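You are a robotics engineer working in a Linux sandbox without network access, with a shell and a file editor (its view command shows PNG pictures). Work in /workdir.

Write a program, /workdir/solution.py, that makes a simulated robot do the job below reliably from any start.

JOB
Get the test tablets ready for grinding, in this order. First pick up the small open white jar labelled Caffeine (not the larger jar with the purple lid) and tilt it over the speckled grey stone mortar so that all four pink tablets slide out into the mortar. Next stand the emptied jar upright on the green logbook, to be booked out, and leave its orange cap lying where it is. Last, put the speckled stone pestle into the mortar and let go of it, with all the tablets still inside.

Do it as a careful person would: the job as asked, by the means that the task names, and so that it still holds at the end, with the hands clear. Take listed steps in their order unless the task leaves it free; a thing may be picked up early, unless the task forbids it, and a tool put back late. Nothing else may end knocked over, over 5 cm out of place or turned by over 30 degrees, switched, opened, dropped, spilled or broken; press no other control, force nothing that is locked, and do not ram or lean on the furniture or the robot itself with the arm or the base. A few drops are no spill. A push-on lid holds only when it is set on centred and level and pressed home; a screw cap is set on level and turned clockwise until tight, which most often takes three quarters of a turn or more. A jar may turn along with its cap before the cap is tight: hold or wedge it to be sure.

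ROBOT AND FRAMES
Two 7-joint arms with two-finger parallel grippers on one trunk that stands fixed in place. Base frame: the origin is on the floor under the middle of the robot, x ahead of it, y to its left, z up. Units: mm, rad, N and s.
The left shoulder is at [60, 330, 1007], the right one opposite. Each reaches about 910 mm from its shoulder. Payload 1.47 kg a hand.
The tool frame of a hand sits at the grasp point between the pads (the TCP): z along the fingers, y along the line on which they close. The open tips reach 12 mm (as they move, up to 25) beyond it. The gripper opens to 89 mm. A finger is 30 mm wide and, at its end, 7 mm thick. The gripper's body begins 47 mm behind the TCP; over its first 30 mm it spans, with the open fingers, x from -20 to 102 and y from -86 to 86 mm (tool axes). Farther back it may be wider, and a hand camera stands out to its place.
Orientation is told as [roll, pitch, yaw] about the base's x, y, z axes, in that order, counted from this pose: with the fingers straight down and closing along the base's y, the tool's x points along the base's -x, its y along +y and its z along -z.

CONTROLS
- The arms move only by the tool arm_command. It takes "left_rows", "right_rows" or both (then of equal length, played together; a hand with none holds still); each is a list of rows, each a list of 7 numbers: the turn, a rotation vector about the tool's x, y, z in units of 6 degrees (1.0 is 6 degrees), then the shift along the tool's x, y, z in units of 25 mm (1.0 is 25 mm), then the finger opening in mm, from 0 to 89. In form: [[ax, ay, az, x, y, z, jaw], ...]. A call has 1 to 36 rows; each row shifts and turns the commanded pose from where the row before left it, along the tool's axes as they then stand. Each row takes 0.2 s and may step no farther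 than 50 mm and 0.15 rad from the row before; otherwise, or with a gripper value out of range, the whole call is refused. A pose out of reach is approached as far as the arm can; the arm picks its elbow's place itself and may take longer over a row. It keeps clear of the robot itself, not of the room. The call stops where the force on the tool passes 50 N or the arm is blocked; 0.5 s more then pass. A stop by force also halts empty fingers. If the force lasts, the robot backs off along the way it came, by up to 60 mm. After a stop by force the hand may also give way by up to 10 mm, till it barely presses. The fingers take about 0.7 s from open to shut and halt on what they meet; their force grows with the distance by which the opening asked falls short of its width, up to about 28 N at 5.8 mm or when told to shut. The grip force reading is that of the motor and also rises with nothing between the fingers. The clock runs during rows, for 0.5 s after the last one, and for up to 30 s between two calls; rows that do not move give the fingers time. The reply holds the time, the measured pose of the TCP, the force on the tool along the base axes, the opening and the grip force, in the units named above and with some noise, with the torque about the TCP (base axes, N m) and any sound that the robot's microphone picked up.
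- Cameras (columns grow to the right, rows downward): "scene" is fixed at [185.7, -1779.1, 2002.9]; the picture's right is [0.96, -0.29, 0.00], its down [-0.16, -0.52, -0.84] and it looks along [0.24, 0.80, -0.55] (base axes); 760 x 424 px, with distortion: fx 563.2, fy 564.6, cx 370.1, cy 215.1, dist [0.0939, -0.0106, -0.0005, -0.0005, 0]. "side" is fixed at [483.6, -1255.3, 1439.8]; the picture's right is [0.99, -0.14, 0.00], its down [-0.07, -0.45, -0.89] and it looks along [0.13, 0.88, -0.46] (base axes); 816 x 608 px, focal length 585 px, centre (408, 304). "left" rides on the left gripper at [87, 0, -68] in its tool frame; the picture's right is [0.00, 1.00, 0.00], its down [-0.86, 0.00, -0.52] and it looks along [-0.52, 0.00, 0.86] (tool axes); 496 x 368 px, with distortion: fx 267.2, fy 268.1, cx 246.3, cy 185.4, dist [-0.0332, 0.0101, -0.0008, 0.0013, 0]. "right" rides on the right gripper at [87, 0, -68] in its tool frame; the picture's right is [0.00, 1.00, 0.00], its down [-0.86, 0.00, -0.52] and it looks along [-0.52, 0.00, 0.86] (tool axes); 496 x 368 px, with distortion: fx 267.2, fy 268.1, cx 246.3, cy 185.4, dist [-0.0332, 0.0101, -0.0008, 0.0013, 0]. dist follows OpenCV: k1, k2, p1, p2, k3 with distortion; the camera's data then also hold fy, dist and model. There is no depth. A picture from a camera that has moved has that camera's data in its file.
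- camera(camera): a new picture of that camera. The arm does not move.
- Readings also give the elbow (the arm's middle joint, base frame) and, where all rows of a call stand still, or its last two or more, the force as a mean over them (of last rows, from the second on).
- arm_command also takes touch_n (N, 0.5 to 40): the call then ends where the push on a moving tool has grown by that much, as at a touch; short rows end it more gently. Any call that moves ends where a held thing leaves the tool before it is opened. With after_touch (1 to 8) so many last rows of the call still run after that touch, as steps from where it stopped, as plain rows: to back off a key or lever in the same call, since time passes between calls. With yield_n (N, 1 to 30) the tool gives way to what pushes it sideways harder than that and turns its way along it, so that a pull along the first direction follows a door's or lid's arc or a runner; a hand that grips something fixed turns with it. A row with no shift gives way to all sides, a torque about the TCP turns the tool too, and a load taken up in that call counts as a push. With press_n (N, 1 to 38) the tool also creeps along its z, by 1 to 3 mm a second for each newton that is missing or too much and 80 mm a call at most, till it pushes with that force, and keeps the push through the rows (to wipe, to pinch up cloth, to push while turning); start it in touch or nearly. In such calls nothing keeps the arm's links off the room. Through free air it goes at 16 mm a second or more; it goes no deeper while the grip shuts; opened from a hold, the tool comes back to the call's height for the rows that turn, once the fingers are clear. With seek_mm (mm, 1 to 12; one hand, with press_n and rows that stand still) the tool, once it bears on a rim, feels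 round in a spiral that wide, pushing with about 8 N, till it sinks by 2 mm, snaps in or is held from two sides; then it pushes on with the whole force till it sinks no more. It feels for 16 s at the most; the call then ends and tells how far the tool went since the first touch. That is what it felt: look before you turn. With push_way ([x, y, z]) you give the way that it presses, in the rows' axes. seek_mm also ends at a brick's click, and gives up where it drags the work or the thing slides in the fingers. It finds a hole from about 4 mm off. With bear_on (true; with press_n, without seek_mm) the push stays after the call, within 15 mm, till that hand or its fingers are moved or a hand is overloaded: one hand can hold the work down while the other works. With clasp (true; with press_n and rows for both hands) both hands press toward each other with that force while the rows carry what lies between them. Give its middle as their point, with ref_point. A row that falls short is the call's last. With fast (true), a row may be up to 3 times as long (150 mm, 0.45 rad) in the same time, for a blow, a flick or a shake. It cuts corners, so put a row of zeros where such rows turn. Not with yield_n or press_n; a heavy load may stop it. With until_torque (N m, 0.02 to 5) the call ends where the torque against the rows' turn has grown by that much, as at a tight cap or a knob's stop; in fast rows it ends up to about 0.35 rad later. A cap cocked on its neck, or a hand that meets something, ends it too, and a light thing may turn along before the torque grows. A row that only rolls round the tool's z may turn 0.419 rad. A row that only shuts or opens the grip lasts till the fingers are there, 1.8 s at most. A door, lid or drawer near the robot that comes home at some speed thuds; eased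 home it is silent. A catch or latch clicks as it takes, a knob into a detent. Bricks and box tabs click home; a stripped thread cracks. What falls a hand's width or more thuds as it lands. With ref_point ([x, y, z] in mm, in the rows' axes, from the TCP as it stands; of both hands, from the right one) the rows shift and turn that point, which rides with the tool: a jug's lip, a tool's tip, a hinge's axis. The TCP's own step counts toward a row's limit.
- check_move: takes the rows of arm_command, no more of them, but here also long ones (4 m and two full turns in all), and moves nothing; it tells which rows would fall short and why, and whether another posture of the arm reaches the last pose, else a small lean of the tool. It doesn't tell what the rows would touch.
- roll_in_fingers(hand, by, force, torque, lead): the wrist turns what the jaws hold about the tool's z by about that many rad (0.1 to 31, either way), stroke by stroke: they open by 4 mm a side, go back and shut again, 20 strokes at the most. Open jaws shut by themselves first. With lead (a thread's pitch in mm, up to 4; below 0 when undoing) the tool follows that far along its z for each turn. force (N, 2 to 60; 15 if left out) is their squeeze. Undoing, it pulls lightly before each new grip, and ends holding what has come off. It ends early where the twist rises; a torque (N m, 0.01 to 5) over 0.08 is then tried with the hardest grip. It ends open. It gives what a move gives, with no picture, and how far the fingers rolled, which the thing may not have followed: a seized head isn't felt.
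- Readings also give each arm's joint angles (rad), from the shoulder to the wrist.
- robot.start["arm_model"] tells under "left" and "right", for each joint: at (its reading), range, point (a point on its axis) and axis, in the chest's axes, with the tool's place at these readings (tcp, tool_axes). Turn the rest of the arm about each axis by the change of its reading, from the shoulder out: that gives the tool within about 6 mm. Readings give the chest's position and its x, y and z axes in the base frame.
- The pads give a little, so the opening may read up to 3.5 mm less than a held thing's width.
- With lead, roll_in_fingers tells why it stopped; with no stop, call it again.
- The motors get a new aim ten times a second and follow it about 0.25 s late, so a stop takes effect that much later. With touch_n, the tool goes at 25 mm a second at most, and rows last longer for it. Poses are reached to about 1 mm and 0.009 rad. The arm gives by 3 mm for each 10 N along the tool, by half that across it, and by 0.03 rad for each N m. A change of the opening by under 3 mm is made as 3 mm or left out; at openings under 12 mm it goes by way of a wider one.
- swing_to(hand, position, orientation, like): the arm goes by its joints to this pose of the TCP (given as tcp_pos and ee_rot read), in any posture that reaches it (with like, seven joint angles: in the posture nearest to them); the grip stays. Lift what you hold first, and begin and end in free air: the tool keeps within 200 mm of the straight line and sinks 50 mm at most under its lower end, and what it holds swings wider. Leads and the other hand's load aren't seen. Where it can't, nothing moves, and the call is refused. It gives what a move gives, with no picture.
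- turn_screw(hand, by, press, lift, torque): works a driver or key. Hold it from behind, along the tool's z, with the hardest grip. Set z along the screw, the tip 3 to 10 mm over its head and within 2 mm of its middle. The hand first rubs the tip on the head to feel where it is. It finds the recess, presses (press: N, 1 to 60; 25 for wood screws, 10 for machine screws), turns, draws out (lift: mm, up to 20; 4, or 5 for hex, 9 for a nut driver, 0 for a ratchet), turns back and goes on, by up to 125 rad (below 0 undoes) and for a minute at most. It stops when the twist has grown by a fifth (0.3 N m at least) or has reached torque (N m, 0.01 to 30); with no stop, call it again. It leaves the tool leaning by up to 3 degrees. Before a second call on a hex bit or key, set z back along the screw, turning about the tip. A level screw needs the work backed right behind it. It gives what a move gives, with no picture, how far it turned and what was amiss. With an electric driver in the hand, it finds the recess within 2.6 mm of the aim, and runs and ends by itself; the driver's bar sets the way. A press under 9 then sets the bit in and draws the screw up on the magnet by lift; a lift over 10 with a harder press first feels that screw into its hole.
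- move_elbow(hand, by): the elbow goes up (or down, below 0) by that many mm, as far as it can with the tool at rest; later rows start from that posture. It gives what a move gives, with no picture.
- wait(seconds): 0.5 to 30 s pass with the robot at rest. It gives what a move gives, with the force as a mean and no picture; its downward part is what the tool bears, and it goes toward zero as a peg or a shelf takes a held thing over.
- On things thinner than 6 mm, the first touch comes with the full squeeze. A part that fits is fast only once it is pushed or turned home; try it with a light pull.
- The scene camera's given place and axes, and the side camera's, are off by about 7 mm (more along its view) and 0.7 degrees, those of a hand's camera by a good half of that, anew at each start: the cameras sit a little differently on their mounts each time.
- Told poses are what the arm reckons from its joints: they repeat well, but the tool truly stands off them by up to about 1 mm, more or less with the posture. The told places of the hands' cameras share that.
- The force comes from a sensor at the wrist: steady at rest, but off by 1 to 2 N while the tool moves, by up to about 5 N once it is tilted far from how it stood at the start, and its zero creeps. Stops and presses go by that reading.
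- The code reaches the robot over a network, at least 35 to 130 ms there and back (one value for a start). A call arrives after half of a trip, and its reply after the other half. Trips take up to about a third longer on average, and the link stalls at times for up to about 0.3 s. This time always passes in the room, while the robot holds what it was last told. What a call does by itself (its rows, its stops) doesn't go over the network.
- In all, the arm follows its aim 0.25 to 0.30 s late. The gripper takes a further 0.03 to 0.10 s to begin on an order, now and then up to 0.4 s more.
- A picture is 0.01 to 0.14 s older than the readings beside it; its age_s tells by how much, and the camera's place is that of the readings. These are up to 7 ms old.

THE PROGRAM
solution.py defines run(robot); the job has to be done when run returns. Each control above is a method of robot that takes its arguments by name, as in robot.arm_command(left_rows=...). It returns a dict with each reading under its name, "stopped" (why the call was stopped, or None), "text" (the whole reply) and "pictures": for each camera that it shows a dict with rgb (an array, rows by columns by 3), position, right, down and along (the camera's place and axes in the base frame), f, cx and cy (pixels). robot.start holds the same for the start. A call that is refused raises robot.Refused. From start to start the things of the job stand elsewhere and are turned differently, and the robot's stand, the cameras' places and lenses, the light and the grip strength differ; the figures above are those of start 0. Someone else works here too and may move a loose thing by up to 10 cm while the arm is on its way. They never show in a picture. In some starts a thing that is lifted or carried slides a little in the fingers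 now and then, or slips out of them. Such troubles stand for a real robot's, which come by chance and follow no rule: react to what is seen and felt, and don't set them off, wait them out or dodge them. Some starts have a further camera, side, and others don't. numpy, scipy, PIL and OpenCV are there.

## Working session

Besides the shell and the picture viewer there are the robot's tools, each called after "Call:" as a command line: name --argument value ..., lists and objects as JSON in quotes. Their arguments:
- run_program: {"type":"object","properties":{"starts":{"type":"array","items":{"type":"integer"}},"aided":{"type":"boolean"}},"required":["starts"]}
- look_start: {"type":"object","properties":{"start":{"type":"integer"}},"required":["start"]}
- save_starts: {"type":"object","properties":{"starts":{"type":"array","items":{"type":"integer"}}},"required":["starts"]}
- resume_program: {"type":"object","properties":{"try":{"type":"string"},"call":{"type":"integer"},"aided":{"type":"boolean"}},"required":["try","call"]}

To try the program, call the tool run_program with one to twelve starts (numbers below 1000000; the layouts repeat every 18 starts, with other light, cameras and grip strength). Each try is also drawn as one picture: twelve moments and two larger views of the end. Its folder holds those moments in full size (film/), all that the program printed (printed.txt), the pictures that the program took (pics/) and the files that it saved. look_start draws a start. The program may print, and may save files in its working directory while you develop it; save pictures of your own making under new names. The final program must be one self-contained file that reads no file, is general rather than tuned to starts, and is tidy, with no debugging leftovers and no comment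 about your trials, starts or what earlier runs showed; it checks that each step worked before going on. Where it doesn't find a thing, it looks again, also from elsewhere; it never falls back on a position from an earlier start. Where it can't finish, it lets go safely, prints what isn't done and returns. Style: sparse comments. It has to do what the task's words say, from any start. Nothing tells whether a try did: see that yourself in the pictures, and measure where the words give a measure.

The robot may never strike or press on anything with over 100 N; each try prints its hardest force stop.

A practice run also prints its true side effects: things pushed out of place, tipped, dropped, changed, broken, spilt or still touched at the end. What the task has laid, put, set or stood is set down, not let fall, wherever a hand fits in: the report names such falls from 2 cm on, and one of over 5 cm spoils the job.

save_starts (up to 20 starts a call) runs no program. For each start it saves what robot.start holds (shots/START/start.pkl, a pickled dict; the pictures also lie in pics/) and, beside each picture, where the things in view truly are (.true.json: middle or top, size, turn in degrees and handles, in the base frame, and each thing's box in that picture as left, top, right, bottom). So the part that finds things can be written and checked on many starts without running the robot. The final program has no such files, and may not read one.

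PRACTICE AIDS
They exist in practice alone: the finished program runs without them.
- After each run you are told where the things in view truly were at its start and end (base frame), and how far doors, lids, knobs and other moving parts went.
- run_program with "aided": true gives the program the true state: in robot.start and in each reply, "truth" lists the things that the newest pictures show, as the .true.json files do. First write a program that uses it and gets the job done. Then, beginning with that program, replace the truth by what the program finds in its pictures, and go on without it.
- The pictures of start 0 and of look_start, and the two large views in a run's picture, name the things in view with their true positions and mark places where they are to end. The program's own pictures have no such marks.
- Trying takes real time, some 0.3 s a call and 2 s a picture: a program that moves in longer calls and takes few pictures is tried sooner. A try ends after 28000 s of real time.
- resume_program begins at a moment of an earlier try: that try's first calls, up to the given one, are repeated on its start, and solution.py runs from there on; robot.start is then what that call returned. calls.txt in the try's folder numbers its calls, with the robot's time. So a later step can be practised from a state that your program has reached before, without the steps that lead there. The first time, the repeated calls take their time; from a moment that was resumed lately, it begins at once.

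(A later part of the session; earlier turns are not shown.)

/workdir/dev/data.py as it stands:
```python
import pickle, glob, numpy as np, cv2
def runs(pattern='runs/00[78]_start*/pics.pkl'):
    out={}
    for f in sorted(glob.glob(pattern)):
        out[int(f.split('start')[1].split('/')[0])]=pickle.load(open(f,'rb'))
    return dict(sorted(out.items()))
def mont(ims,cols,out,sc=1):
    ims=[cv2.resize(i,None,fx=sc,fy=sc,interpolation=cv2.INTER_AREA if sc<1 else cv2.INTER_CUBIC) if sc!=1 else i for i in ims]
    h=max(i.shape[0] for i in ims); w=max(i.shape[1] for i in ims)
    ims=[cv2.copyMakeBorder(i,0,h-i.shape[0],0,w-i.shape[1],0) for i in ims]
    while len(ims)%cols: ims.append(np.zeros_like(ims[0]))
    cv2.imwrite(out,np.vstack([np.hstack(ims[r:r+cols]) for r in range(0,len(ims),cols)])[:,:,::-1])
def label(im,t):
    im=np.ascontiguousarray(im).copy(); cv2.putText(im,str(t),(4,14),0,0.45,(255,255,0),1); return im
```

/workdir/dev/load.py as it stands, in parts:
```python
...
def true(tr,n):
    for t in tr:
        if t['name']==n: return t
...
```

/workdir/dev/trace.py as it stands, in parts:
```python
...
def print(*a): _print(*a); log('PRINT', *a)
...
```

```bash
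cd /workdir && cat src/d_job.py
```

```text
def viewpoint(x, y):
    axes = tool_axes(0, rad(47))
    return pose([x, y, BENCH + 440] - axes @ LENS, axes)


def grasp_on(thing, along, pitch, spin, floor):
    """Tool pose across a thing, with the camera toward the end of its axis and the hand clear of the floor."""
    if thing.upright:
        across = heading(spin)
    else:
        across = turn(spin * thing.axis) @ unit(thing.axis[2] * thing.axis - UP)
    x, z = np.sin(pitch) * across + np.cos(pitch) * thing.axis, np.cos(pitch) * across - np.sin(pitch) * thing.axis
    grasp = pose(thing.at(along), np.column_stack([x, np.cross(z, x), z]))
    lowest = placed(grasp, finger_points(2 * thing.radius(along)) * [[[1, 1, 1]], [MIRROR]])[..., 2].min()
    return shifted(grasp, max(floor + 3 - lowest, 0) * z / z[2])


def lip(jar):
    """The point of the mouth over which things slide out."""
    down = jar.axis[2] * jar.axis - UP
    return jar.at(JAR_HEIGHT) + JAR_BORE * (down if jar.axis[2] > 0 else unit(down))


def envelope(heights):
    """A smooth course that is nowhere under the given heights."""
    return ndimage.uniform_filter1d(ndimage.maximum_filter1d(heights, 3), 3, mode="nearest")


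class Job:
    # Place of the grip along the thing, and the opening of the fingers round it.
    GRIPS = {"jar": (36.0, 74.0), "pestle": (62.0, 52.0)}

    def __init__(self, robot):
        self.robot, self.scene = robot, None
        self.left, self.right = Arm(robot, "left"), Arm(robot, "right")

    def picture(self, arm):
        return View(self.robot.camera(camera=arm.hand)["pictures"][arm.hand])

    def look(self, arm):
        """A new view past the fingers and their load; also checks how the load is held."""
        view = self.picture(arm)
        bodies = [placed(arm.pose, finger_points(arm.gap) * side) for side in (1, MIRROR)]
        if arm.load:
            self.measure_grip(arm, view)
            if arm.lowest() < self.scene.floor(arm.held().middle) + 4:
                arm.set_jaw(arm.load_gap + 17)
                raise Setback("the load slipped down and has landed")
            bodies.append(arm.held().surface() - arm.pose[:3, :3] @ arm.lens_error)
        return view.without(*bodies)

    def measure_grip(self, arm, view):
        """Finds how far the load has slid and turned between the fingers."""
        view, (x, y, z) = copy(view), arm.pose[:3, :3].T
        view.eye = view.eye + arm.pose[:3, :3] @ arm.lens_error
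        held, along, best = arm.held(), arm.along(), 0.4
        for slide in (0, 16, 32):
            if held.profile is JAR:
                found, match = view.fit(held.moved(pose(slide * unit(y[2] * y - UP))),
                                        [16 * x, 3 * y, 16 * z], [rad(16) * y], JAR_HEIGHT)
            else:
                found, match = view.fit(held.moved(pose(-slide * held.axis)),
                                        [16 * held.axis, 3 * y, 2 * z], [rad(16) * y], along + slide)
            if match > best:
                best, arm.load = match + 0.03, found.moved(np.linalg.inv(arm.pose))
            if best > 0.55:
                break

    def park(self, arm):
        arm.rise()
        arm.swing(viewpoint(450, 450 if arm is self.left else -450))

    def missing(self, names):
        return [name for name in names if name not in self.scene and not (name == "jar" and self.right.load)]

    def survey(self, wanted):
        """Looks over the bench, from other places too if a wanted thing does not show."""
        self.free_hands()
        for arm in (self.left, self.right):
            arm.set_jaw(89)
        for x, aside in ((580, 0), (700, 100), (520, -100), (640, 0)):
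            views = []
            for arm, y in ((self.right, -300), (self.left, 400), (self.left, 170), (self.right, -560), (self.right, -40)):
                if y == -560:
                    self.park(self.left)
                arm.swing(viewpoint(x, y + aside))
                views.append(self.look(arm))
            self.scene = Scene(views)
            if not self.missing(wanted):
                return

    def line_up(self, arm, name):
        """Brings the open hand above a thing; gives the pitch and spin of the best grasp that it can reach."""
        thing, (along, jaw) = self.scene.things[name], self.GRIPS[name]
        hand, posts, floor = hand_points(jaw), self.scene.posts(name), self.scene.floor(thing.middle)
        usual, pitches = (26, (26, 31, 37, 45, 55, 65)) if name == "jar" else (5, (-10, 0, 8, 16))
        ahead, spins = (arm.bearing(thing.origin), range(-80, 81, 5)) if thing.upright else (0, range(-16, 17, 8))
        options = []
        for pitch, spin in product(pitches, spins):
            choice = rad(pitch), ahead + rad(spin)
            way = way_in(grasp_on(thing, along, *choice, floor))
            path = np.array(way[:2] + between(*way[1:3], 3) + between(*way[2:], 4) + between(way[3], shifted(way[3], 100 * UP), 3))
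            points = placed(path[4:], hand)
            room, clutter = clearance(points, posts).min(), self.scene.from_clutter(points[points[..., 2] < BENCH + 90]).min()
            cost = abs(pitch - usual) / (5 if name == "jar" else 12) + abs(spin) / (40 if thing.upright else 4)
            cost += 0.15 * max(20 - clutter, 0)
            if room > 3:
                options.append((cost + 0.03 * max(22 - room, 0) ** 2, cost, choice, path))
        options = sorted(options, key=lambda option: option[0])[:60]
        if options:
            _, costs, choices, paths = zip(*options * 3)
            paths, swivels = np.array(paths), np.repeat([0, -0.9, 0.9], len(options))
            postures = arm.postures(paths[:, 0], swivels)
            costs = costs + np.abs(swivels) + arm.rate(paths, postures, posts, hand)
            for index in np.argsort(costs)[:8]:
                if np.isfinite(costs[index]) and arm.swing(paths[index, 0], postures[index]) and arm.reaches(paths[index]):
                    arm.follow(paths[index, 1:2])
                    return choices[index]
        raise Setback(f"the {arm.hand} hand cannot get at the {name}")

    def drift(self, arm, name, least=None):
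        """Looks at a thing again; tells how far it is from where it was, mostly across its axis."""
        before, view = self.scene.things[name], self.look(arm)
        if not self.scene.track(name, view, least):
            if least or self.scene.search(name, [view]):
                return np.inf
            raise Setback(f"the {name} is not where it had been seen")
        after = self.scene.things[name]
        moves = np.array([after.at(along) - before.at(along) for along in before.ends])
        return np.linalg.norm(moves - 0.7 * np.outer(moves @ before.axis, before.axis), axis=1).max()

    def reach_round(self, arm, name):
        """Puts the open fingers round a thing and gives its pose, unless it was moved in the meantime."""
        choice = self.line_up(arm, name)
        if self.drift(arm, name) > 18:
            return None
        thing = self.scene.things[name]
        near, grasp = way_in(grasp_on(thing, self.GRIPS[name][0], *choice, self.scene.floor(thing.middle)))[2:]
        arm.follow([near])
        if self.drift(arm, name, 0.35) > 7 or arm.follow([grasp], touch_n=6) or self.drift(arm, name, 0.3) > 9:
            return None
        return thing

    def pick_up(self, arm, name):
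        along, jaw = self.GRIPS[name]
        self.park(self.left if arm is self.right else self.right)
        arm.set_jaw(jaw)
        for _ in range(5):
            thing = self.reach_round(arm, name)
            if thing:
                arm.grip(thing, 2 * thing.radius(along))
                del self.scene.things[name]
                seen, match = self.picture(arm).fit(arm.held(), 9 * arm.pose[:3, :3].T)
                arm.lens_error = (arm.held().origin - seen.origin) @ arm.pose[:3, :3] * (match > 0.35)
                arm.follow([shifted(arm.pose, 25 * UP)], stride=13)
                self.look(arm)
                return
            arm.rise()
        raise Setback(f"the {name} does not stay in its place")

    def carry(self, arm, spot, rise, back=0.0, skews=(0,), depth=0.0):
        """Carries the load low over the bench and away from its edge, till its axis has the given rise and the spot
        lies by back ahead of its origin, at one of the skews. From there the hand has to be able to sink by depth."""
        held, posts = arm.held(), self.scene.posts()
        steps = np.linspace(0, 1, 21)[:, None]
        tilt = unit(np.cross(held.axis, UP)) * (rise - np.arcsin(held.axis[2]))
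        tilted = turn((np.minimum(2 * steps, 1) if held.profile is JAR else steps ** 2) * tilt) @ arm.pose[:3, :3]
        aside = unit(np.cross(spot - held.origin, UP))
        paths, costs = [], []
        for yaw, bow, skew in product(rad(np.arange(-270, 271, 15)), (0, -50, 50, -110, 110), skews):
            axes = turn(steps * yaw * UP) @ tilted
            facing = azimuth_of(axes[-1, :, 2])
            askew = np.arccos(np.cos(facing - arm.bearing(spot))) * (held.profile is JAR)
            if askew > rad(100):
                continue
            track = held.origin + steps * (spot - back * heading(facing + skew) - held.origin) + bow * np.sin(np.pi * steps) * aside
            track[:-1, 2] = 0
            path = pose(track - axes @ arm.load.origin, axes)
            points = arm.body(path, SAG)
            lift = np.maximum(shortfall(points, posts, 12), BOOK_TOP + 6 - points[..., 2].min(1)) + track[:, 2]
            track[:, 2], path[-1, 2, 3] = envelope(np.maximum(lift, track[:, 2])), path[-1, 2, 3] - track[-1, 2]
            path[:, 2, 3] += track[:, 2]
            end = shifted(path[-1], (spot[2] - track[-1, 2]) * UP)
            paths.append([*path, end, shifted(end, -depth * UP)])
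            brink = np.maximum(self.scene.edge + 90 - track[:, 0], 0)
            costs.append(askew + abs(bow) / 150 + (track[:, 2].mean() - BENCH) / 30 + (brink.mean() + brink.max()) / 40
                         + 0.1 * max(45 - self.scene.from_clutter(track).min(), 0))
        into = ["mortar"] * (held.profile is PESTLE and depth > 50)
        arm.follow(arm.choose(paths, np.array(costs), self.scene.posts(*into), hand_points(arm.gap))[:-1], stride=30)

    def let_go(self, arm, floor, leeway):
        """Lowers the load till it rests on something at about the floor's height, and takes the hand away."""
        for force in (3, 5, 7):
            if arm.follow([shifted(arm.pose, (floor - 15 - arm.lowest()) * UP)], stride=5, touch_n=force):
                if arm.lowest() > floor + leeway:
                    self.measure_grip(arm, self.picture(arm))
                if arm.lowest() < floor + leeway:
                    held = arm.held()
                    arm.set_jaw(arm.load_gap + 17)
                    arm.set_down = True
                    arm.rise()
                    return held
            elif arm.lowest() < floor - 10:
                break
        raise Setback("the load did not come to rest where it should")

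    def put_aside(self, arm):
        """Sets the load down on a free part of the bench."""
        held, scene = arm.held(), self.scene
        spots = box(scene.edge + np.arange(90, 220, 20), held.origin[1] + np.arange(-300, 301, 20), (BENCH,))
        room = np.min([beside(spots, scene.posts()).min(1), scene.from_clutter(spots),
                       [60 - scene.inside_book(spot) for spot in spots]], axis=0)
        spot = spots[np.argmin(np.linalg.norm(spots - held.origin, axis=1) + 5 * np.maximum(130 - room, 0))]
        if held.profile is JAR:
            self.carry(arm, spot + 35 * UP, np.pi / 2, depth=32)
        else:
            self.carry(arm, spot + 55 * UP, PESTLE_DROOP, depth=32)
        self.let_go(arm, self.scene.floor(spot), 25)

    def find_again(self, arm, name):
        """Makes sure that a thing is in view and at rest."""
        for _ in range(3):
            if self.drift(arm, name) < 12:
                return
        raise Setback(f"the {name} does not stay in its place")

    def pouring_path(self, arm, azimuth, roll, level, tilt):
        """Rolls the jar over with its lip above the mortar's middle, then levels the hand till the jar has the tilt."""
        mortar, first = self.scene.things["mortar"], -np.arcsin(arm.pose[2, 2])
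        pitches = np.arange(level, rad(-25), rad(-1))
        tilts = np.arccos([(tool_axes(azimuth, pitch, roll) @ arm.load.axis)[2] for pitch in pitches])
        last = pitches[np.argmin(np.abs(tilts - tilt))]
        axes = [tool_axes(azimuth, first + t * (level - first), t * roll) for t in np.linspace(0, 1, 25)]
        axes += [tool_axes(azimuth, pitch, roll) for pitch in np.linspace(level, last, 9)[1:]]
        jars = [arm.load.moved(pose(np.zeros(3), turned)) for turned in axes]
        tilts = np.arccos([jar.axis[2] for jar in jars])
        # Late in the pour the camera has to pass outside the rim.
        back = np.interp(tilts, rad([128, 152]), [4, 14])[:, None] * heading(azimuth)
        path = pose(mortar.at(MORTAR_HEIGHT) - back - [lip(jar) for jar in jars], axes)
        points = arm.body(path, np.interp(tilts, rad([80, 112]), [SAG, 0]))
        lift = envelope(np.maximum(shortfall(points, np.array(mortar.posts()), 11), 10))
        cost = lift[tilts > min(rad(100), tilts.max() - 0.01)].mean() / 4 + 40 * abs(tilts[-1] - tilt)
        return between(arm.pose, shifted(path[0], lift[0] * UP), 4) + list(shifted(path, lift[:, None] * UP))[1:], cost

    def pour(self, arm, tilt):
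        for _ in range(3):
            self.carry(arm, self.scene.things["mortar"].at(MORTAR_HEIGHT + 32), np.pi / 2, back=105)
            self.find_again(arm, "mortar")
            mortar, mouth = self.scene.things["mortar"], arm.load.at(JAR_HEIGHT)
            if np.linalg.norm((arm.held().origin + 105 * heading(arm.facing) - mortar.origin)[:2]) > 25:
                continue
            options = product(arm.bearing(mortar.origin) + rad([-30, -15, 0, 15, 30, 45]),
                              rad([-178, -168, -155, 155, 168, 178]), rad([60, 45, 30]))
            paths, costs = zip(*(self.pouring_path(arm, *option, tilt) for option in options))
            path = arm.choose(paths, np.array(costs), self.scene.posts(), arm.body(np.eye(4)))
            if self.drift(arm, "mortar") < 5 and np.linalg.norm(arm.load.at(JAR_HEIGHT) - mouth) < 5:
                break
        else:
            raise Setback("the mortar does not stay in its place")
        sliding = np.argmax([arm.load.moved(stop).axis[2] < -0.1 for stop in path])
        arm.follow(path[:sliding])
        arm.follow(path[sliding:], swivel=0.06)
        arm.read(self.robot.wait(seconds=0.8))
        arm.follow(path[:2:-1])

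    def inspect(self, arm):
        """Looks into the jar and the mortar; tells how many tablets show in each."""
        mortar = self.scene.things["mortar"]
        axes = tool_axes(arm.facing, -np.arcsin(arm.pose[2, 2]) + rad(32))
        lookout = pose(mortar.at(MORTAR_HEIGHT) - 72 * heading(arm.facing) - axes @ LENS * [1, 1, 0], axes)
        arm.follow([shifted(lookout, (BENCH + MORTAR_HEIGHT + 6 - arm.body(lookout, SAG)[:, 2].min()) * UP)])
        view = self.look(arm)
        in_mortar = view.tablets(mortar.ring(MORTAR_HEIGHT, MORTAR_BORE + 8))
        view.hidden[:] = False
        jar = arm.held().moved(pose(-arm.pose[:3, :3] @ arm.lens_error))
        return view.tablets(jar.ring(JAR_HEIGHT, JAR_BORE + 1)), in_mortar

    def pour_tablets(self):
        arm = self.right
        self.pick_up(arm, "jar")
        for tilt in rad([152, 160, 165]):
            if not (15 < arm.along() < 54 and rad(8) < np.arcsin(-arm.load.axis[2]) < rad(43)):
                raise Setback("the jar is held too badly to pour from")
            self.pour(arm, tilt)
            in_jar, in_mortar = self.inspect(arm)
            if not in_jar:
                if in_mortar < TABLETS:
                    print(f"The jar is empty; {in_mortar} tablets can be told apart in the mortar.")
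                return
        raise Setback("tablets stay in the jar")

    def stand_jar(self):
        arm, scene = self.right, self.scene
        if not arm.load:
            if arm.set_down and self.jar_on_book():
                return
            self.pick_up(arm, "jar")
        for _ in range(4):
            self.carry(arm, scene.book.mean(0) + 30 * UP, np.pi / 2, depth=30)
            if not scene.find_book([self.look(arm)], 0.12):
                raise Setback("the logbook is not where it had been seen")
            if scene.inside_book(arm.held().origin) > 45 and arm.held().axis[2] > np.cos(rad(8)):
                break
        else:
            raise Setback("the jar does not come level above the logbook")
        scene.things["jar"] = resting(JAR, self.let_go(arm, BOOK_TOP, 8).origin, floor=BOOK_TOP)
        view = self.look(arm)
        if not (scene.track("jar", view) and scene.find_book([view], 0.4) and self.jar_on_book()):
            raise Setback("the jar does not stand on the logbook")

    def jar_on_book(self):
        jar = self.scene.things["jar"]
        return jar.upright and self.scene.inside_book(jar.origin) > 35

    def put_pestle(self):
        arm, scene = self.left, self.scene
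        if scene.things["pestle"].axis[2] > 0.5:
            return
        self.pick_up(arm, "pestle")
        rise = min(rad(62), rad(66) - np.arcsin(arm.load.axis[2]))
        # From straight above, the pestle would hide the mortar.
        self.carry(arm, scene.things["mortar"].at(MORTAR_HEIGHT + 40), rise, back=160, skews=rad([-38, 38]))
        self.find_again(arm, "mortar")
        spot = scene.things["mortar"].at(MORTAR_HEIGHT + 50)
        for _ in range(4):
            self.carry(arm, spot, rise, back=9, depth=95)
            self.look(arm)
            aside = arm.held().origin + 9 * heading(arm.facing) - spot
            if np.linalg.norm(aside[:2]) < 9 and abs(np.arcsin(arm.held().axis[2]) - rise) < rad(9):
                break
        else:
            raise Setback("the pestle does not come above the mortar's middle")
        self.let_go(arm, BENCH + MORTAR_FLOOR, 28)
        if not scene.find_pestle_in_mortar([self.look(arm)], [arm.facing], 0.42):
            raise Setback("the pestle does not show in the mortar")

    def free_hands(self):
        for arm in (self.left, self.right):
            try:
                if arm.load:
                    self.put_aside(arm)
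            except (Setback, self.robot.Refused):
                if arm.load:
                    self.let_go(arm, BENCH, np.inf)
            arm.rise()


def run(robot):
    job = Job(robot)
    steps = [(job.pour_tablets, ("jar", "mortar"), "the tablets are not all in the mortar"),
             (job.stand_jar, ("jar", "logbook"), "the jar does not stand on the logbook"),
             (job.put_pestle, ("pestle", "mortar"), "the pestle is not in the mortar")]
    surveyed, setbacks = False, 0
    while steps and setbacks < 10:
        step, needed, _ = steps[0]
        try:
            if not surveyed or job.missing(needed):
                job.survey([name for _, names, _ in steps for name in names])
                surveyed = True
            if job.missing(needed):
                print(f"The {job.missing(needed)[0]} is nowhere to be seen.")
                break
            step()
            steps.pop(0)
        except (Setback, robot.Refused) as setback:
            print(f"Setback: {setback}.")
            surveyed, setbacks = False, setbacks + 1
    for finish in (job.free_hands, lambda: job.park(job.right), lambda: job.park(job.left)):
        try:
            finish()
        except (Setback, robot.Refused) as setback:
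            print(f"Setback: {setback}.")
    print("Not done: " + "; ".join(undone for *_, undone in steps) + "." if steps else "Done.")
```

```bash
cd /workdir && cat dev/trace.py dev/load.py dev/lg.sh dev/slips.py dev/sum.py; ls runs | tail -15; python3 dev/slips.py 016
```

```text
# ---- dev tracing ----
import pickle, time as _time, inspect as _inspect, traceback as _tb
np.set_printoptions(precision=2, suppress=True, linewidth=250)
_LOG = open('log.txt', 'w'); _PICS = []; _TRUTH = [[]]; _T = [0]
def log(*a): _LOG.write(f'{_T[0]:6.1f} ' + ' '.join(map(str, a)) + '\n'); _LOG.flush()
def _where():
    return '/'.join(f.function for f in _inspect.stack(0)[::-1] if f.function in dir(Job) and not f.function.startswith('_') and f.function not in ('picture','look'))
def _fmt(x):
    if isinstance(x, Solid): return f'S({x.middle.round(0)} {x.axis.round(2)})'
    if isinstance(x, (tuple, list)) and len(x) < 5: return '(' + ' '.join(_fmt(i) for i in x) + ')'
    if isinstance(x, (float, np.floating)): return f'{x:.2f}'
    if isinstance(x, np.ndarray) and x.size < 8: return str(x)
    if isinstance(x, (str, int, bool, np.bool_, type(None))): return str(x)
    if isinstance(x, Arm): return x.hand
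    return '.'
def _wrap(cls, name, extra=None):
    f = getattr(cls, name)
    def g(self, *a, **k):
        t0 = _time.process_time()
        r = f(self, *a, **k)
        log(name, *map(_fmt, a), '->', _fmt(r), extra(self, *a) if extra else '', f'[{_time.process_time()-t0:.1f}s]')
        return r
    setattr(cls, name, g)
def _true(n):
    n = {'jar': 'tablet jar'}.get(n, n)
    return ' '.join(f"TRUE {t['centre']} {t['tilt']}" for t in _TRUTH[0] if t['name'] == n)
def _grip(job, arm, view):
    h = arm.held(); n = 'jar' if h.profile is JAR else 'pestle'
    return f"along {arm.along():.0f} pitch {np.degrees(np.arcsin(-arm.load.axis[2])):.0f} rise {np.degrees(np.arcsin(h.axis[2])):.0f} mid {h.middle.round()} err {arm.lens_error.round()} {_true(n)}"
_wrap(Job, 'measure_grip', _grip); _wrap(Job, 'drift', lambda j, a, n, *r: (_fmt(j.scene.things.get(n)) + _true(n)))
_wrap(Job, 'line_up'); _wrap(Job, 'inspect'); _wrap(Job, 'carry'); _wrap(Job, 'let_go')
_wrap(Job, 'survey', lambda j, *a: ' '.join(f'{n} {t.middle.round()}{"" if t.upright else t.axis.round(1)}' for n, t in j.scene.things.items()) + f' edge {j.scene.edge} book {None if j.scene.book is None else j.scene.book.mean(0)}')
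_wrap(Scene, 'find_book', lambda s, *a: None if s.book is None else s.book.mean(0)); _wrap(Arm, 'reaches')
_fit = View.fit
def _fit2(self, *a, **k):
    r = _fit(self, *a, **k)
    if not _where().endswith('survey'): log('   fit', f'{r[1]:.2f}')
    return r
View.fit = _fit2
_rate = Arm.rate
def _rate2(self, *a):
    r = _rate(self, *a); log('   rate', len(r), 'finite', np.isfinite(r).sum(), 'min', r.min().round(1)); return r
Arm.rate = _rate2
class _Robot:
    def __init__(self, robot): self.r = robot; self.start = robot.start; self.Refused = robot.Refused; self.n = 0; self.last = robot.start
    def __getattr__(self, name):
        def call(**k):
            self.n += 1
            try: r = getattr(self.r, name)(**k)
            except self.r.Refused as e: log('REFUSED', name, str(e)[:200]); raise
            _T[0] = r.get('time', _T[0])
            if name == 'camera':
                h = k['camera']; _TRUTH[0] = r.get('truth', []); L = self.last
                axes = Rotation.from_euler("xyz", L[f"{h}_ee_rot"]).as_matrix() @ FINGERS_DOWN
                _PICS.append((_where(), h, pose(L[h + '_tcp_pos'], axes), L[h + '_finger_gap'], r['pictures'][h], _TRUTH[0]))
                log(f'#{self.n} pic', len(_PICS) - 1, h, _where())
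            elif name != 'check_move':
                self.last = r; h = k.get('hand') or ('left' if 'left_rows' in k else 'right')
                more = [l[:110] for l in r['text'].split('\n') if not l.startswith(('left_', 'right_', 'chest', 'time', 'stopped', 'truth')) and 'joints allow' not in l]
                log(f'#{self.n}', name, h, len(k.get(h + '_rows', [])), np.round(r[h + '_tcp_pos']), np.round(r[h + '_joint angles'], 1), 'gap', r[h + '_finger_gap'], 'F', r[h + '_contact_force'], (r['stopped'] or '')[:80], *more)
            elif 'fall short' in r['text']: log('check', r['text'][:250])
            return r
        return call
_run = run
_print = print
def print(*a): _print(*a); log('PRINT', *a)
def run(robot):
    try: _run(_Robot(robot))
    except Exception: print('\n'.join(l[:150] for l in _tb.format_exc().split('\n') if '^^' not in l and '~~' not in l)[-500:])
    finally: pickle.dump(_PICS, open('pics.pkl', 'wb'))
import sys; sys.path.insert(0,'/workdir/dev')
for f in ('a_geometry','b_vision'): exec(compile(open(f'/workdir/src/{f}.py').read(),f,'exec'))
from data import *
import time
np.set_printoptions(precision=2,suppress=True,linewidth=200)
def true(tr,n):
    for t in tr:
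        if t['name']==n: return t
def tsolid(t):
    c=np.array(t['centre']); n=t['name']
    if n=='tablet jar': return Solid(JAR,c-36*UP)
    if n=='mortar': return Solid(MORTAR,c-45*UP)
    ax=unit(np.array(t['handles'][0])-c); return resting(PESTLE,c,azimuth_of(ax))
def mk(p,load=None):
    v=View(p[4]); b=[placed(p[2],finger_points(p[3])*s) for s in (1,MIRROR)]
    if load: b.append(load.moved(p[2]).surface())
    return v.without(*b)
def draw(v,solids,gain=0.35):
    im=np.repeat(np.clip(60*np.exp(v.light*0.8),0,255).astype(np.uint8)[...,None],3,2)
    im[v.hidden,2]=120
    im[v.colour(*PINK),0]=255
    im=cv2.resize(im,None,fx=2,fy=2,interpolation=cv2.INTER_CUBIC)
    for s,col in zip(solids,((0,255,0),(255,0,0),(255,255,0))*3):
        p,n=v.edges(s)
        for q in v.project(p): cv2.circle(im,tuple(np.round(q*2+0.5).astype(int).tolist()),1,col,-1)
    return im
#!/bin/sh
grep -v "rate\|reaches" runs/$1/log.txt | sed 's/\] \[[-0-9. ]*\] gap/] gap/; s/arm_command/cmd/; s/\[0\. 0\. 1\.\]//; s/\[[0-9.]*s\]$//; s/stopped in row/stop/; s/the force on the tool changed by as much.*/touch/; s/  */ /g' | cut -c1-150
import sys,glob,re,pickle,numpy as np
for pat in sys.argv[1:]:
  for d in sorted(glob.glob(f'runs/{pat}_start*')):
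    L=open(d+'/log.txt').read().split('\n'); prev=None; where=''; t0=0; out=[]
    for i,l in enumerate(L):
        m=re.search(r'#\d+ pic \d+ \w+ (\S*)',l)
        if m:
            where=m.group(1)
            if where.endswith('pick_up') and 'pick_up' in where and 'reach' not in where and 'measure' not in L[i+2] and 'measure' not in L[i+3]: t0=float(l.split()[0]); prev=None
        if 'held thing left' in l:
            nxt=[x for x in L[i:] if ' survey ' in x and '->' in x]
            h='jar' if 'right' in l[:40] else 'pestle'
            m=re.search(r'(?<!big )'+h+r' (\[.*?\](\[.*?\])?)',nxt[0].split('->')[1]) if nxt else None
            out.append(f"OUT {h} t+{float(l.split()[0])-t0:.0f} after {where.split('/')[0]}/{where.split('/')[-1]} {re.search(r'(right|left) (\d+) (\[.*?\])',l).group(2,3)} {re.search('row ([0-9]+)',l).group(0)} -> {m.group(1) if m else None}")
        m=re.search(r'measure_grip (\w+) .*mid \[(.*?)\] err.*TRUE \[(.*?)\] (\d+)',l)
        if m and m.group(1)=='right' and 'let_go' not in where:
            a=np.array(m.group(2).split(),float); b=np.array(m.group(3).split(','),float); al=float(re.search(r'along (\S+)',l).group(1))
            if np.linalg.norm(a-b)>9 or al>55: out.append(f"CAUGHT t+{float(l.split()[0])-t0:.0f} {where} {b} tilt {m.group(4)} along {al}")
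    for o in out: print(d[5:],re.sub(' +',' ',o))
import sys,glob,re,pickle,numpy as np
def summ(d):
    L=open(d+'/log.txt').read().split('\n'); out=[]; where=''; fits={}
    last=None; acc=[]
    for l in L:
        m=re.search(r'#\d+ pic \d+ \w+ (\S*)',l)
        if m: where=m.group(1); acc=[]
        m=re.match(r'\s*\S+\s+fit (\S+)',l)
        if m: last=float(m.group(1)); acc.append(last); continue
        m=re.search(r'drift (\w+) (\w+) (0\.\d+)? ?-> (\S+)',l)
        if m: fits.setdefault(m.group(2)[0]+(m.group(3) or '')[2:]+('w' if 'put_pestle' in where and m.group(1)=='right' else ''),[]).append((last,float(m.group(4))))
        m=re.search(r'measure_grip (\w+) .*along (\S+) pitch (\S+) rise (\S+)',l)
        if m: fits.setdefault('g'+m.group(1)[0],[]).append((max(acc),m.group(2)+'/'+m.group(3)))
    s=' '.join(f"{k}:{min(a for a,b in v):.2f}/{max(b for a,b in v):.0f}" for k,v in fits.items() if k[0]!='g')
    g=' | '.join(' '.join(f'{b}'+('?' if a<0.45 else '') for a,b in fits.get(k,[])) for k in ('gr','gl'))
    ins=re.findall(r'inspect right -> (\(.*?\))','\n'.join(L))
    print(d.split('/')[-1],L[-2].split()[0],'ins',*ins,s,'\n     ',g)
for pat in sys.argv[1:]:
    for d in sorted(glob.glob(f'runs/{pat}_start*'),key=lambda d:int(d.split('start')[1])): summ(d)
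013_start4
014_start12
015_start11
016_start20
016_start21
016_start23
016_start24
016_start25
016_start26
016_start27
016_start28
016_start31
016_start32
016_start34
016_start35
016_start20 CAUGHT t+45 stand_jar [ 662. -465. 905.] tilt 39 along 34.0
016_start23 CAUGHT t+7 stand_jar [ 638. -490. 899.] tilt 0 along 68.0
016_start26 CAUGHT t+9 pour_tablets/pour/find_again/drift [ 585. -163. 989.] tilt 4 along 56.0
016_start26 CAUGHT t+9 pour_tablets/pour/drift [ 585. -163. 989.] tilt 4 along 56.0
016_start26 OUT pestle t+4 after put_pestle/pick_up ('22', '[615. 290. 906.]') row 1 -> [618. 300. 867.][ 0.2 -1. -0. ]
016_start31 OUT jar t+6 after stand_jar/pick_up ('22', '[ 640. -632. 932.]') row 8 -> [ 574. -624. 877.][-0.9 0.4 0. ]
016_start34 CAUGHT t+1 pour_tablets/pick_up [827. -96. 887.] tilt 3 along 61.0
```

```bash
cd /workdir && for s in 20 21 23 24 25 26 27 28 31 32 34 35; do echo "== $s"; cat runs/016_start$s/printed.txt | sort | uniq -c | cut -c1-150; done; dev/lg.sh 016_start20 | grep -v "  fit\| fit " | sed -n '40,110p'
```

```text
== 20
      1 Not done: the jar does not stand on the logbook; the pestle is not in the mortar.
      1 Setback: the logbook is not where it had been seen.
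      9 Setback: the right hand cannot get at the jar.
== 21
      1 Not done: the jar does not stand on the logbook; the pestle is not in the mortar.
     10 Setback: the logbook is not where it had been seen.
== 23
      1 Done.
      1 Setback: the left hand cannot get at the pestle.
      1 Setback: the load slipped down and has landed.
      1 Setback: the logbook is not where it had been seen.
== 24
      1 Not done: the jar does not stand on the logbook; the pestle is not in the mortar.
     10 Setback: the logbook is not where it had been seen.
== 25
      1 Not done: the jar does not stand on the logbook; the pestle is not in the mortar.
      5 Setback: the logbook is not where it had been seen.
      5 Setback: the right hand cannot get at the jar.
== 26
      1 Done.
      1 Setback: the load slipped out of the fingers.
== 27
      1 Done.
      2 Setback: the logbook is not where it had been seen.
== 28
      1 Not done: the jar does not stand on the logbook; the pestle is not in the mortar.
     10 Setback: the logbook is not where it had been seen.
== 31
      1 Not done: the jar does not stand on the logbook; the pestle is not in the mortar.
      7 Setback: the jar does not stay in its place.
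      1 Setback: the load slipped out of the fingers.
      2 Setback: the logbook is not where it had been seen.
== 32
      1 Not done: the jar does not stand on the logbook; the pestle is not in the mortar.
     10 Setback: the logbook is not where it had been seen.
== 34
      1 Not done: the jar does not stand on the logbook; the pestle is not in the mortar.
      1 Setback: the jar is held too badly to pour from.
      1 Setback: the load slipped down and has landed.
      1 Setback: the logbook is not where it had been seen.
      7 Setback: the right hand cannot get at the jar.
== 35
      1 Not done: the jar does not stand on the logbook; the pestle is not in the mortar.
     10 Setback: the logbook is not where it had been seen.
 52.7 drift right mortar -> 0.00 S([627. -16. 895.] )TRUE [623.0, -19.0, 895.0] 0 
 62.7 #32 cmd right 20 [ 660. -17. 1001.] gap 53.3 F [0.1, -0.3, -0.9] 
 70.7 #33 cmd right 36 [628. -20. 994.] gap 52.5 F [-0.2, -0.3, -0.5] 
 72.2 #34 cmd right 4 [622. -30. 994.] gap 52.5 F [-0.4, 0.0, -0.7] 
 73.6 #35 wait right 0 [622. -30. 994.] gap 52.5 F [-0.2, -0.2, -0.8] 
 80.8 #36 cmd right 33 [ 623. -22. 1018.] gap 52.2 F [0.2, -0.6, -0.5] 
 82.2 #37 cmd right 4 [ 570. -112. 1016.] gap 52.2 F [0.1, -0.3, -0.1] 
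 82.2 #38 pic 12 right pour_tablets/inspect
 82.2 measure_grip right . -> None along 34 pitch 23 rise 54 mid [ 571. -112. 1018.] err [-6. 1. 4.] TRUE [571.0, -111.0, 1016.0] 36 
 82.2 inspect right -> (0 4) 
 89.2 #40 cmd right 23 [ 646. -461. 932.] gap 51.4 F [-1.0, 0.7, 5.1] 
 89.2 carry right [ 646. -462. 893.] 1.57 -> None 
 89.2 #41 pic 13 right stand_jar
 89.2 measure_grip right . -> None along 34 pitch 23 rise 90 mid [ 646. -462. 933.] err [-6. 1. 4.] TRUE [662.0, -465.0, 905.0] 39 
 89.2 find_book (.) 0.12 -> False [ 646. -462. 863.] 
 89.2 PRINT Setback: the logbook is not where it had been seen.
 100.2 #43 cmd right 22 [ 759. -361. 919.] gap 51.4 F [-1.5, -1.1, 5.2] 
 100.2 carry right [ 758. -362.1 885. ] 1.57 -> None 
 101.3 #44 cmd right 10 [ 759. -361. 918.] gap 51.4 F [-0.2, 0.2, 0.5] stop 3 (right hand): touch
 101.3 #45 pic 14 right survey/free_hands/put_aside/let_go
 101.3 measure_grip right . -> None along 34 pitch 23 rise 90 mid [ 758. -362. 920.] err [-6. 1. 4.] TRUE [775.0, -365.0, 892.0] 45 
 104.1 #46 cmd right 10 [ 758. -361. 918.] gap 51.4 F [0.1, -0.2, 0.8] stop 3 (right hand): touch
 104.1 #47 pic 15 right survey/free_hands/put_aside/let_go
 104.1 measure_grip right . -> None along 34 pitch 23 rise 90 mid [ 758. -362. 920.] err [-6. 1. 4.] TRUE [774.0, -365.0, 891.0] 47 
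 106.9 #48 cmd right 10 [ 758. -361. 918.] gap 51.4 F [-0.3, 0.0, -0.1] stop 3 (right hand): touch
 106.9 #49 pic 16 right survey/free_hands/put_aside/let_go
 106.9 measure_grip right . -> None along 34 pitch 23 rise 90 mid [ 758. -362. 920.] err [-6. 1. 4.] TRUE [773.0, -365.0, 891.0] 50 
 109.6 #50 cmd right 10 [ 758. -362. 918.] gap 51.4 F [0.1, -0.1, -0.1] stop 2 (right hand): touch
 110.6 #51 cmd right 1 [ 758. -360. 918.] gap 70.3 F [-0.3, -0.1, -0.5] 
 113.0 #52 cmd right 8 [ 679. -338. 1108.] gap 70.3 F [-0.1, -0.1, -0.3] 
 113.0 let_go right 850.00 inf -> S([ 758. -363. 920.] [0. 0.01 1. ]) 
 113.8 #53 cmd left 1 [ 432. 450. 1181.] gap 88.8 F [-0.1, -0.4, 0.3] 
 115.0 #54 cmd right 1 [ 679. -338. 1108.] gap 88.8 F [-0.4, -0.1, -0.6] 
 117.6 #55 swing_to right 0 [ 562. -299. 1181.] gap 88.8 F [-0.3, -0.5, -0.3] 
 117.6 #56 pic 17 right survey
 119.8 #57 swing_to left 0 [ 562. 401. 1181.] gap 88.8 F [-0.1, 0.1, 0.4] 
 119.8 #58 pic 18 left survey
 121.8 #59 swing_to left 0 [ 563. 170. 1180.] gap 88.8 F [0.2, -0.1, 0.0] 
 121.8 #60 pic 19 left survey
 125.0 #61 swing_to left 0 [ 433. 450. 1182.] gap 88.8 F [-0.2, 0.0, 0.1] 
 127.0 #62 swing_to right 0 [ 563. -560. 1181.] gap 88.8 F [-0.2, -0.2, -0.2] 
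 127.0 #63 pic 20 right survey
 129.8 #64 swing_to right 0 [ 562. -40. 1181.] gap 88.8 F [0.3, -0.2, 0.4] 
 129.8 #65 pic 21 right survey
 129.8 find_book . 0.30 -> True [ 646. -462. 863.] 
 129.8 survey (jar logbook pestle mortar) -> None big jar [ 894. -100. 892.] cap [ 812. -220. 858.] mortar [623. -16. 895.] jar [ 792. -382. 877.][ 1.
 146.8 #66 cmd right 1 [ 562. -40. 1181.] gap 74.0 F [0.0, -0.2, -0.1] 
 146.8 PRINT Setback: the right hand cannot get at the jar.
 148.2 #67 cmd left 1 [ 433. 450. 1181.] gap 88.8 F [0.0, 0.0, 0.3] 
 149.2 #68 cmd right 1 [ 562. -40. 1181.] gap 88.8 F [0.2, -0.2, -0.2] 
 151.1 #69 swing_to right 0 [ 563. -301. 1181.] gap 88.8 F [-0.1, 0.0, -0.3] 
 151.1 #70 pic 22 right survey
 152.6 #71 swing_to left 0 [ 563. 400. 1181.] gap 88.8 F [-0.2, 0.1, 0.1] 
 152.6 #72 pic 23 left survey
 154.6 #73 swing_to left 0 [ 563. 170. 1181.] gap 88.8 F [0.0, -0.2, 0.1] 
 154.6 #74 pic 24 left survey
 157.0 #75 swing_to left 0 [ 433. 450. 1180.] gap 88.8 F [0.1, -0.1, 0.4] 
 159.0 #76 swing_to right 0 [ 563. -560. 1180.] gap 88.8 F [0.1, -0.4, -0.2] 
 159.0 #77 pic 25 right survey
 162.0 #78 swing_to right 0 [ 563. -40. 1181.] gap 88.8 F [0.1, -0.2, -0.4] 
 162.0 #79 pic 26 right survey
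 162.0 find_book . 0.30 -> True [ 646. -462. 863.] 
 162.0 survey (jar logbook pestle mortar) -> None big jar [ 894. -100. 892.] cap [ 812. -220. 858.] mortar [623. -16. 895.] jar [ 792. -380. 877.][ 1.
 183.4 #80 cmd right 1 [ 563. -40. 1181.] gap 74.0 F [-0.1, 0.0, -0.2] 
 183.4 PRINT Setback: the right hand cannot get at the jar.
 184.7 #81 cmd left 1 [ 433. 450. 1181.] gap 88.8 F [0.2, 0.0, 0.5] 
 185.7 #82 cmd right 1 [ 563. -40. 1181.] gap 88.8 F [-0.1, -0.3, -0.4] 
 188.2 #83 swing_to right 0 [ 563. -299. 1181.] gap 88.8 F [0.0, -0.3, -0.5] 
 188.2 #84 pic 27 right survey
 189.8 #85 swing_to left 0 [ 563. 399. 1181.] gap 88.8 F [-0.1, 0.2, 0.3] 
 189.8 #86 pic 28 left survey
```

```bash
cd /workdir && ls shots | tr '\n' ' '; ls runs/016_start20 runs/016_start20/film; cat dev/data.py; python3 - <<'E'
import json,glob,collections
c=collections.Counter()
for f in glob.glob('shots/*/pics/*scene.true.json'):
    d=json.load(open(f))
    for t in (d if isinstance(d,list) else d.get('things',[])): c[t['name']]+=1
print(c)
E
```

```text
0 1 10 11 12 13 14 15 16 17 2 3 4 5 6 7 8 9 runs/016_start20:
calls.txt
film
film.png
log.txt
pics
pics.pkl
printed.txt
solution.py

runs/016_start20/film:
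00_0s.png
01_18s.png
02_44s.png
03_63s.png
04_89s.png
05_107s.png
06_127s.png
07_183s.png
08_233s.png
09_271s.png
10_356s.png
11_431s.png
import pickle, glob, numpy as np, cv2
def runs(pattern='runs/00[78]_start*/pics.pkl'):
    out={}
    for f in sorted(glob.glob(pattern)):
        out[int(f.split('start')[1].split('/')[0])]=pickle.load(open(f,'rb'))
    return dict(sorted(out.items()))
def mont(ims,cols,out,sc=1):
    ims=[cv2.resize(i,None,fx=sc,fy=sc,interpolation=cv2.INTER_AREA if sc<1 else cv2.INTER_CUBIC) if sc!=1 else i for i in ims]
    h=max(i.shape[0] for i in ims); w=max(i.shape[1] for i in ims)
    ims=[cv2.copyMakeBorder(i,0,h-i.shape[0],0,w-i.shape[1],0) for i in ims]
    while len(ims)%cols: ims.append(np.zeros_like(ims[0]))
    cv2.imwrite(out,np.vstack([np.hstack(ims[r:r+cols]) for r in range(0,len(ims),cols)])[:,:,::-1])
def label(im,t):
    im=np.ascontiguousarray(im).copy(); cv2.putText(im,str(t),(4,14),0,0.45,(255,255,0),1); return im
Counter({'tablet jar': 18, 'mortar': 18, 'sample logbook': 18, 'pestle': 18, 'tablet': 10})
```

View /workdir/start0/pics/000_side.png

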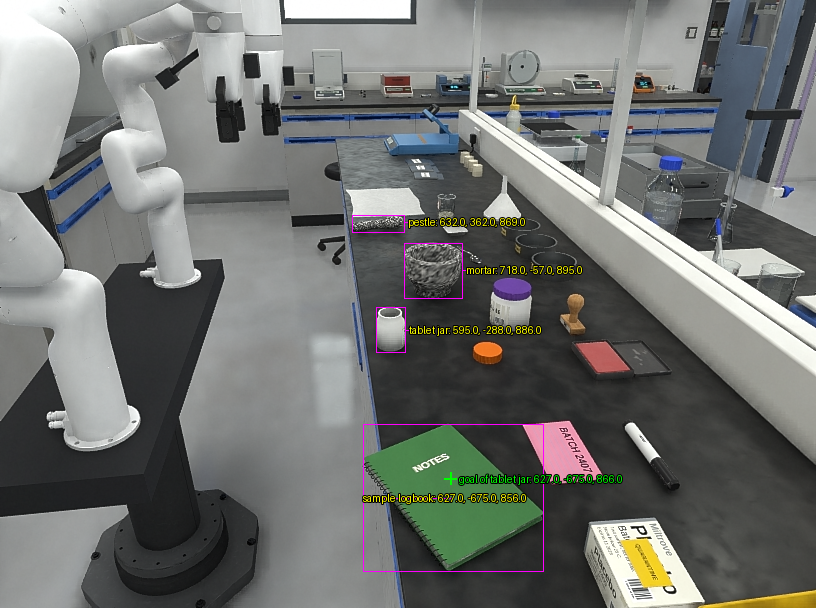

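```bash
cd /workdir && python3 dev/sum.py 016 | cut -c1-260 | grep -v "^016" ; grep -h "measure_grip right" runs/016_start{25,34,23,31}/log.txt | grep -v "\] [0-4] \[" | grep -v "inspect" | cut -c1-150 | head -30
```

```text
      37/27 36/26 36/26 34/23 34/23? 34/23? 34/23? 34/23? | 
      35/26 35/26 36/26 36/27 36/26 36/26 36/26 35/25 36/25 36/26 36/26 37/26 37/26 37/26 37/26 36/26 37/26 36/26 36/26 36/26 37/26 35/26 36/26 | 
      36/24 36/24 37/24 37/26 36/26 36/26 68/26 41/40 42/40 | 59/-8 59/-8? 59/-9
      35/26 36/27 36/27 36/27 36/26 36/26 37/26 35/26 35/26 36/26 36/27 35/26 36/26 36/26 36/26 35/26 36/26 36/26 36/26 35/26 36/26 36/26 37/26 | 
      36/25 35/25 36/26 37/23 36/22 36/26 37/25 37/25 37/25 36/25 36/25 69/25 36/26 36/26 36/26? 36/26? 36/26? | 
      36/24 56/27 56/28 52/41 51/41 | 64/8? 64/10 64/11 65/11
      35/24 35/25 35/25 37/27 35/25 36/26 37/26 35/26 35/24 | 60/-9 61/-8 62/-7
      36/25 35/26 36/25 36/23 35/26 36/25 36/24 36/25 36/23 37/25 37/24 37/24 37/26 36/26 36/26 36/26 37/25 36/25 36/25 36/25 36/26 37/24 37/24 | 
      37/26 37/26 37/26 37/24 37/24 35/26 35/26 35/26 | 
      36/24 36/24 36/23 36/26 36/25 35/26 36/26 36/24 36/26 36/25 36/25 34/24 35/25 36/24 36/24 35/25 36/25 35/24 36/24 36/25 36/25 35/25 35/25 | 
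      61/51 37/55 37/25 39/28 39/28 39/27 40/29 40/29? 40/29? 40/29? | 
      36/25 37/26 37/25 36/26 36/25 36/24 37/24 36/24 36/24 36/25 36/25 36/24 37/25 36/24 36/25 36/24 36/24 36/24 36/25 35/24 35/24 36/24 36/24 | 
  81.1 measure_grip right . -> None along 37 pitch 23 rise 57 mid [ 532. -101. 1016.] err [ 3.  1. -3.] TRUE [535.0, -103.0, 1016.0] 34 [0.5s]
 363.7 measure_grip right . -> None along 36 pitch 26 rise 90 mid [ 593. -653.  920.] err [ 3. -0. -3.] TRUE [595.0, -659.0, 892.0] 38 [1.4s]
 366.4 measure_grip right . -> None along 36 pitch 26 rise 90 mid [ 593. -653.  920.] err [ 3. -0. -3.] TRUE [595.0, -659.0, 892.0] 39 [1.2s]
 368.9 measure_grip right . -> None along 36 pitch 26 rise 90 mid [ 593. -653.  920.] err [ 3. -0. -3.] TRUE [595.0, -659.0, 892.0] 39 [1.8s]
 179.0 measure_grip right . -> None along 39 pitch 27 rise 60 mid [ 573.  -99. 1016.] err [ 2. -1. -2.] TRUE [575.0, -96.0, 1016.0] 29 [0.5s]
 197.4 measure_grip right . -> None along 40 pitch 29 rise 90 mid [ 639. -623.  924.] err [ 2. -1. -2.] TRUE [637.0, -620.0, 893.0] 36 [1.6s]
 200.2 measure_grip right . -> None along 40 pitch 29 rise 90 mid [ 638. -622.  923.] err [ 2. -1. -2.] TRUE [636.0, -620.0, 893.0] 36 [1.5s]
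 203.1 measure_grip right . -> None along 40 pitch 29 rise 90 mid [ 638. -622.  923.] err [ 2. -1. -2.] TRUE [636.0, -620.0, 892.0] 37 [1.5s]
  79.7 measure_grip right . -> None along 37 pitch 26 rise 60 mid [ 613.    6. 1016.] err [ 3.  0. -3.] TRUE [618.0, 5.0, 1015.0] 30 [1.1s]
 200.1 measure_grip right . -> None along 41 pitch 40 rise 76 mid [ 630. -489.  918.] err [ 3. -1. -2.] TRUE [633.0, -492.0, 916.0] 16 [1.1s]
  81.8 measure_grip right . -> None along 37 pitch 24 rise 56 mid [ 615. -132. 1017.] err [ 2. -7. -2.] TRUE [617.0, -129.0, 1015.0] 34 [0.5s]
```

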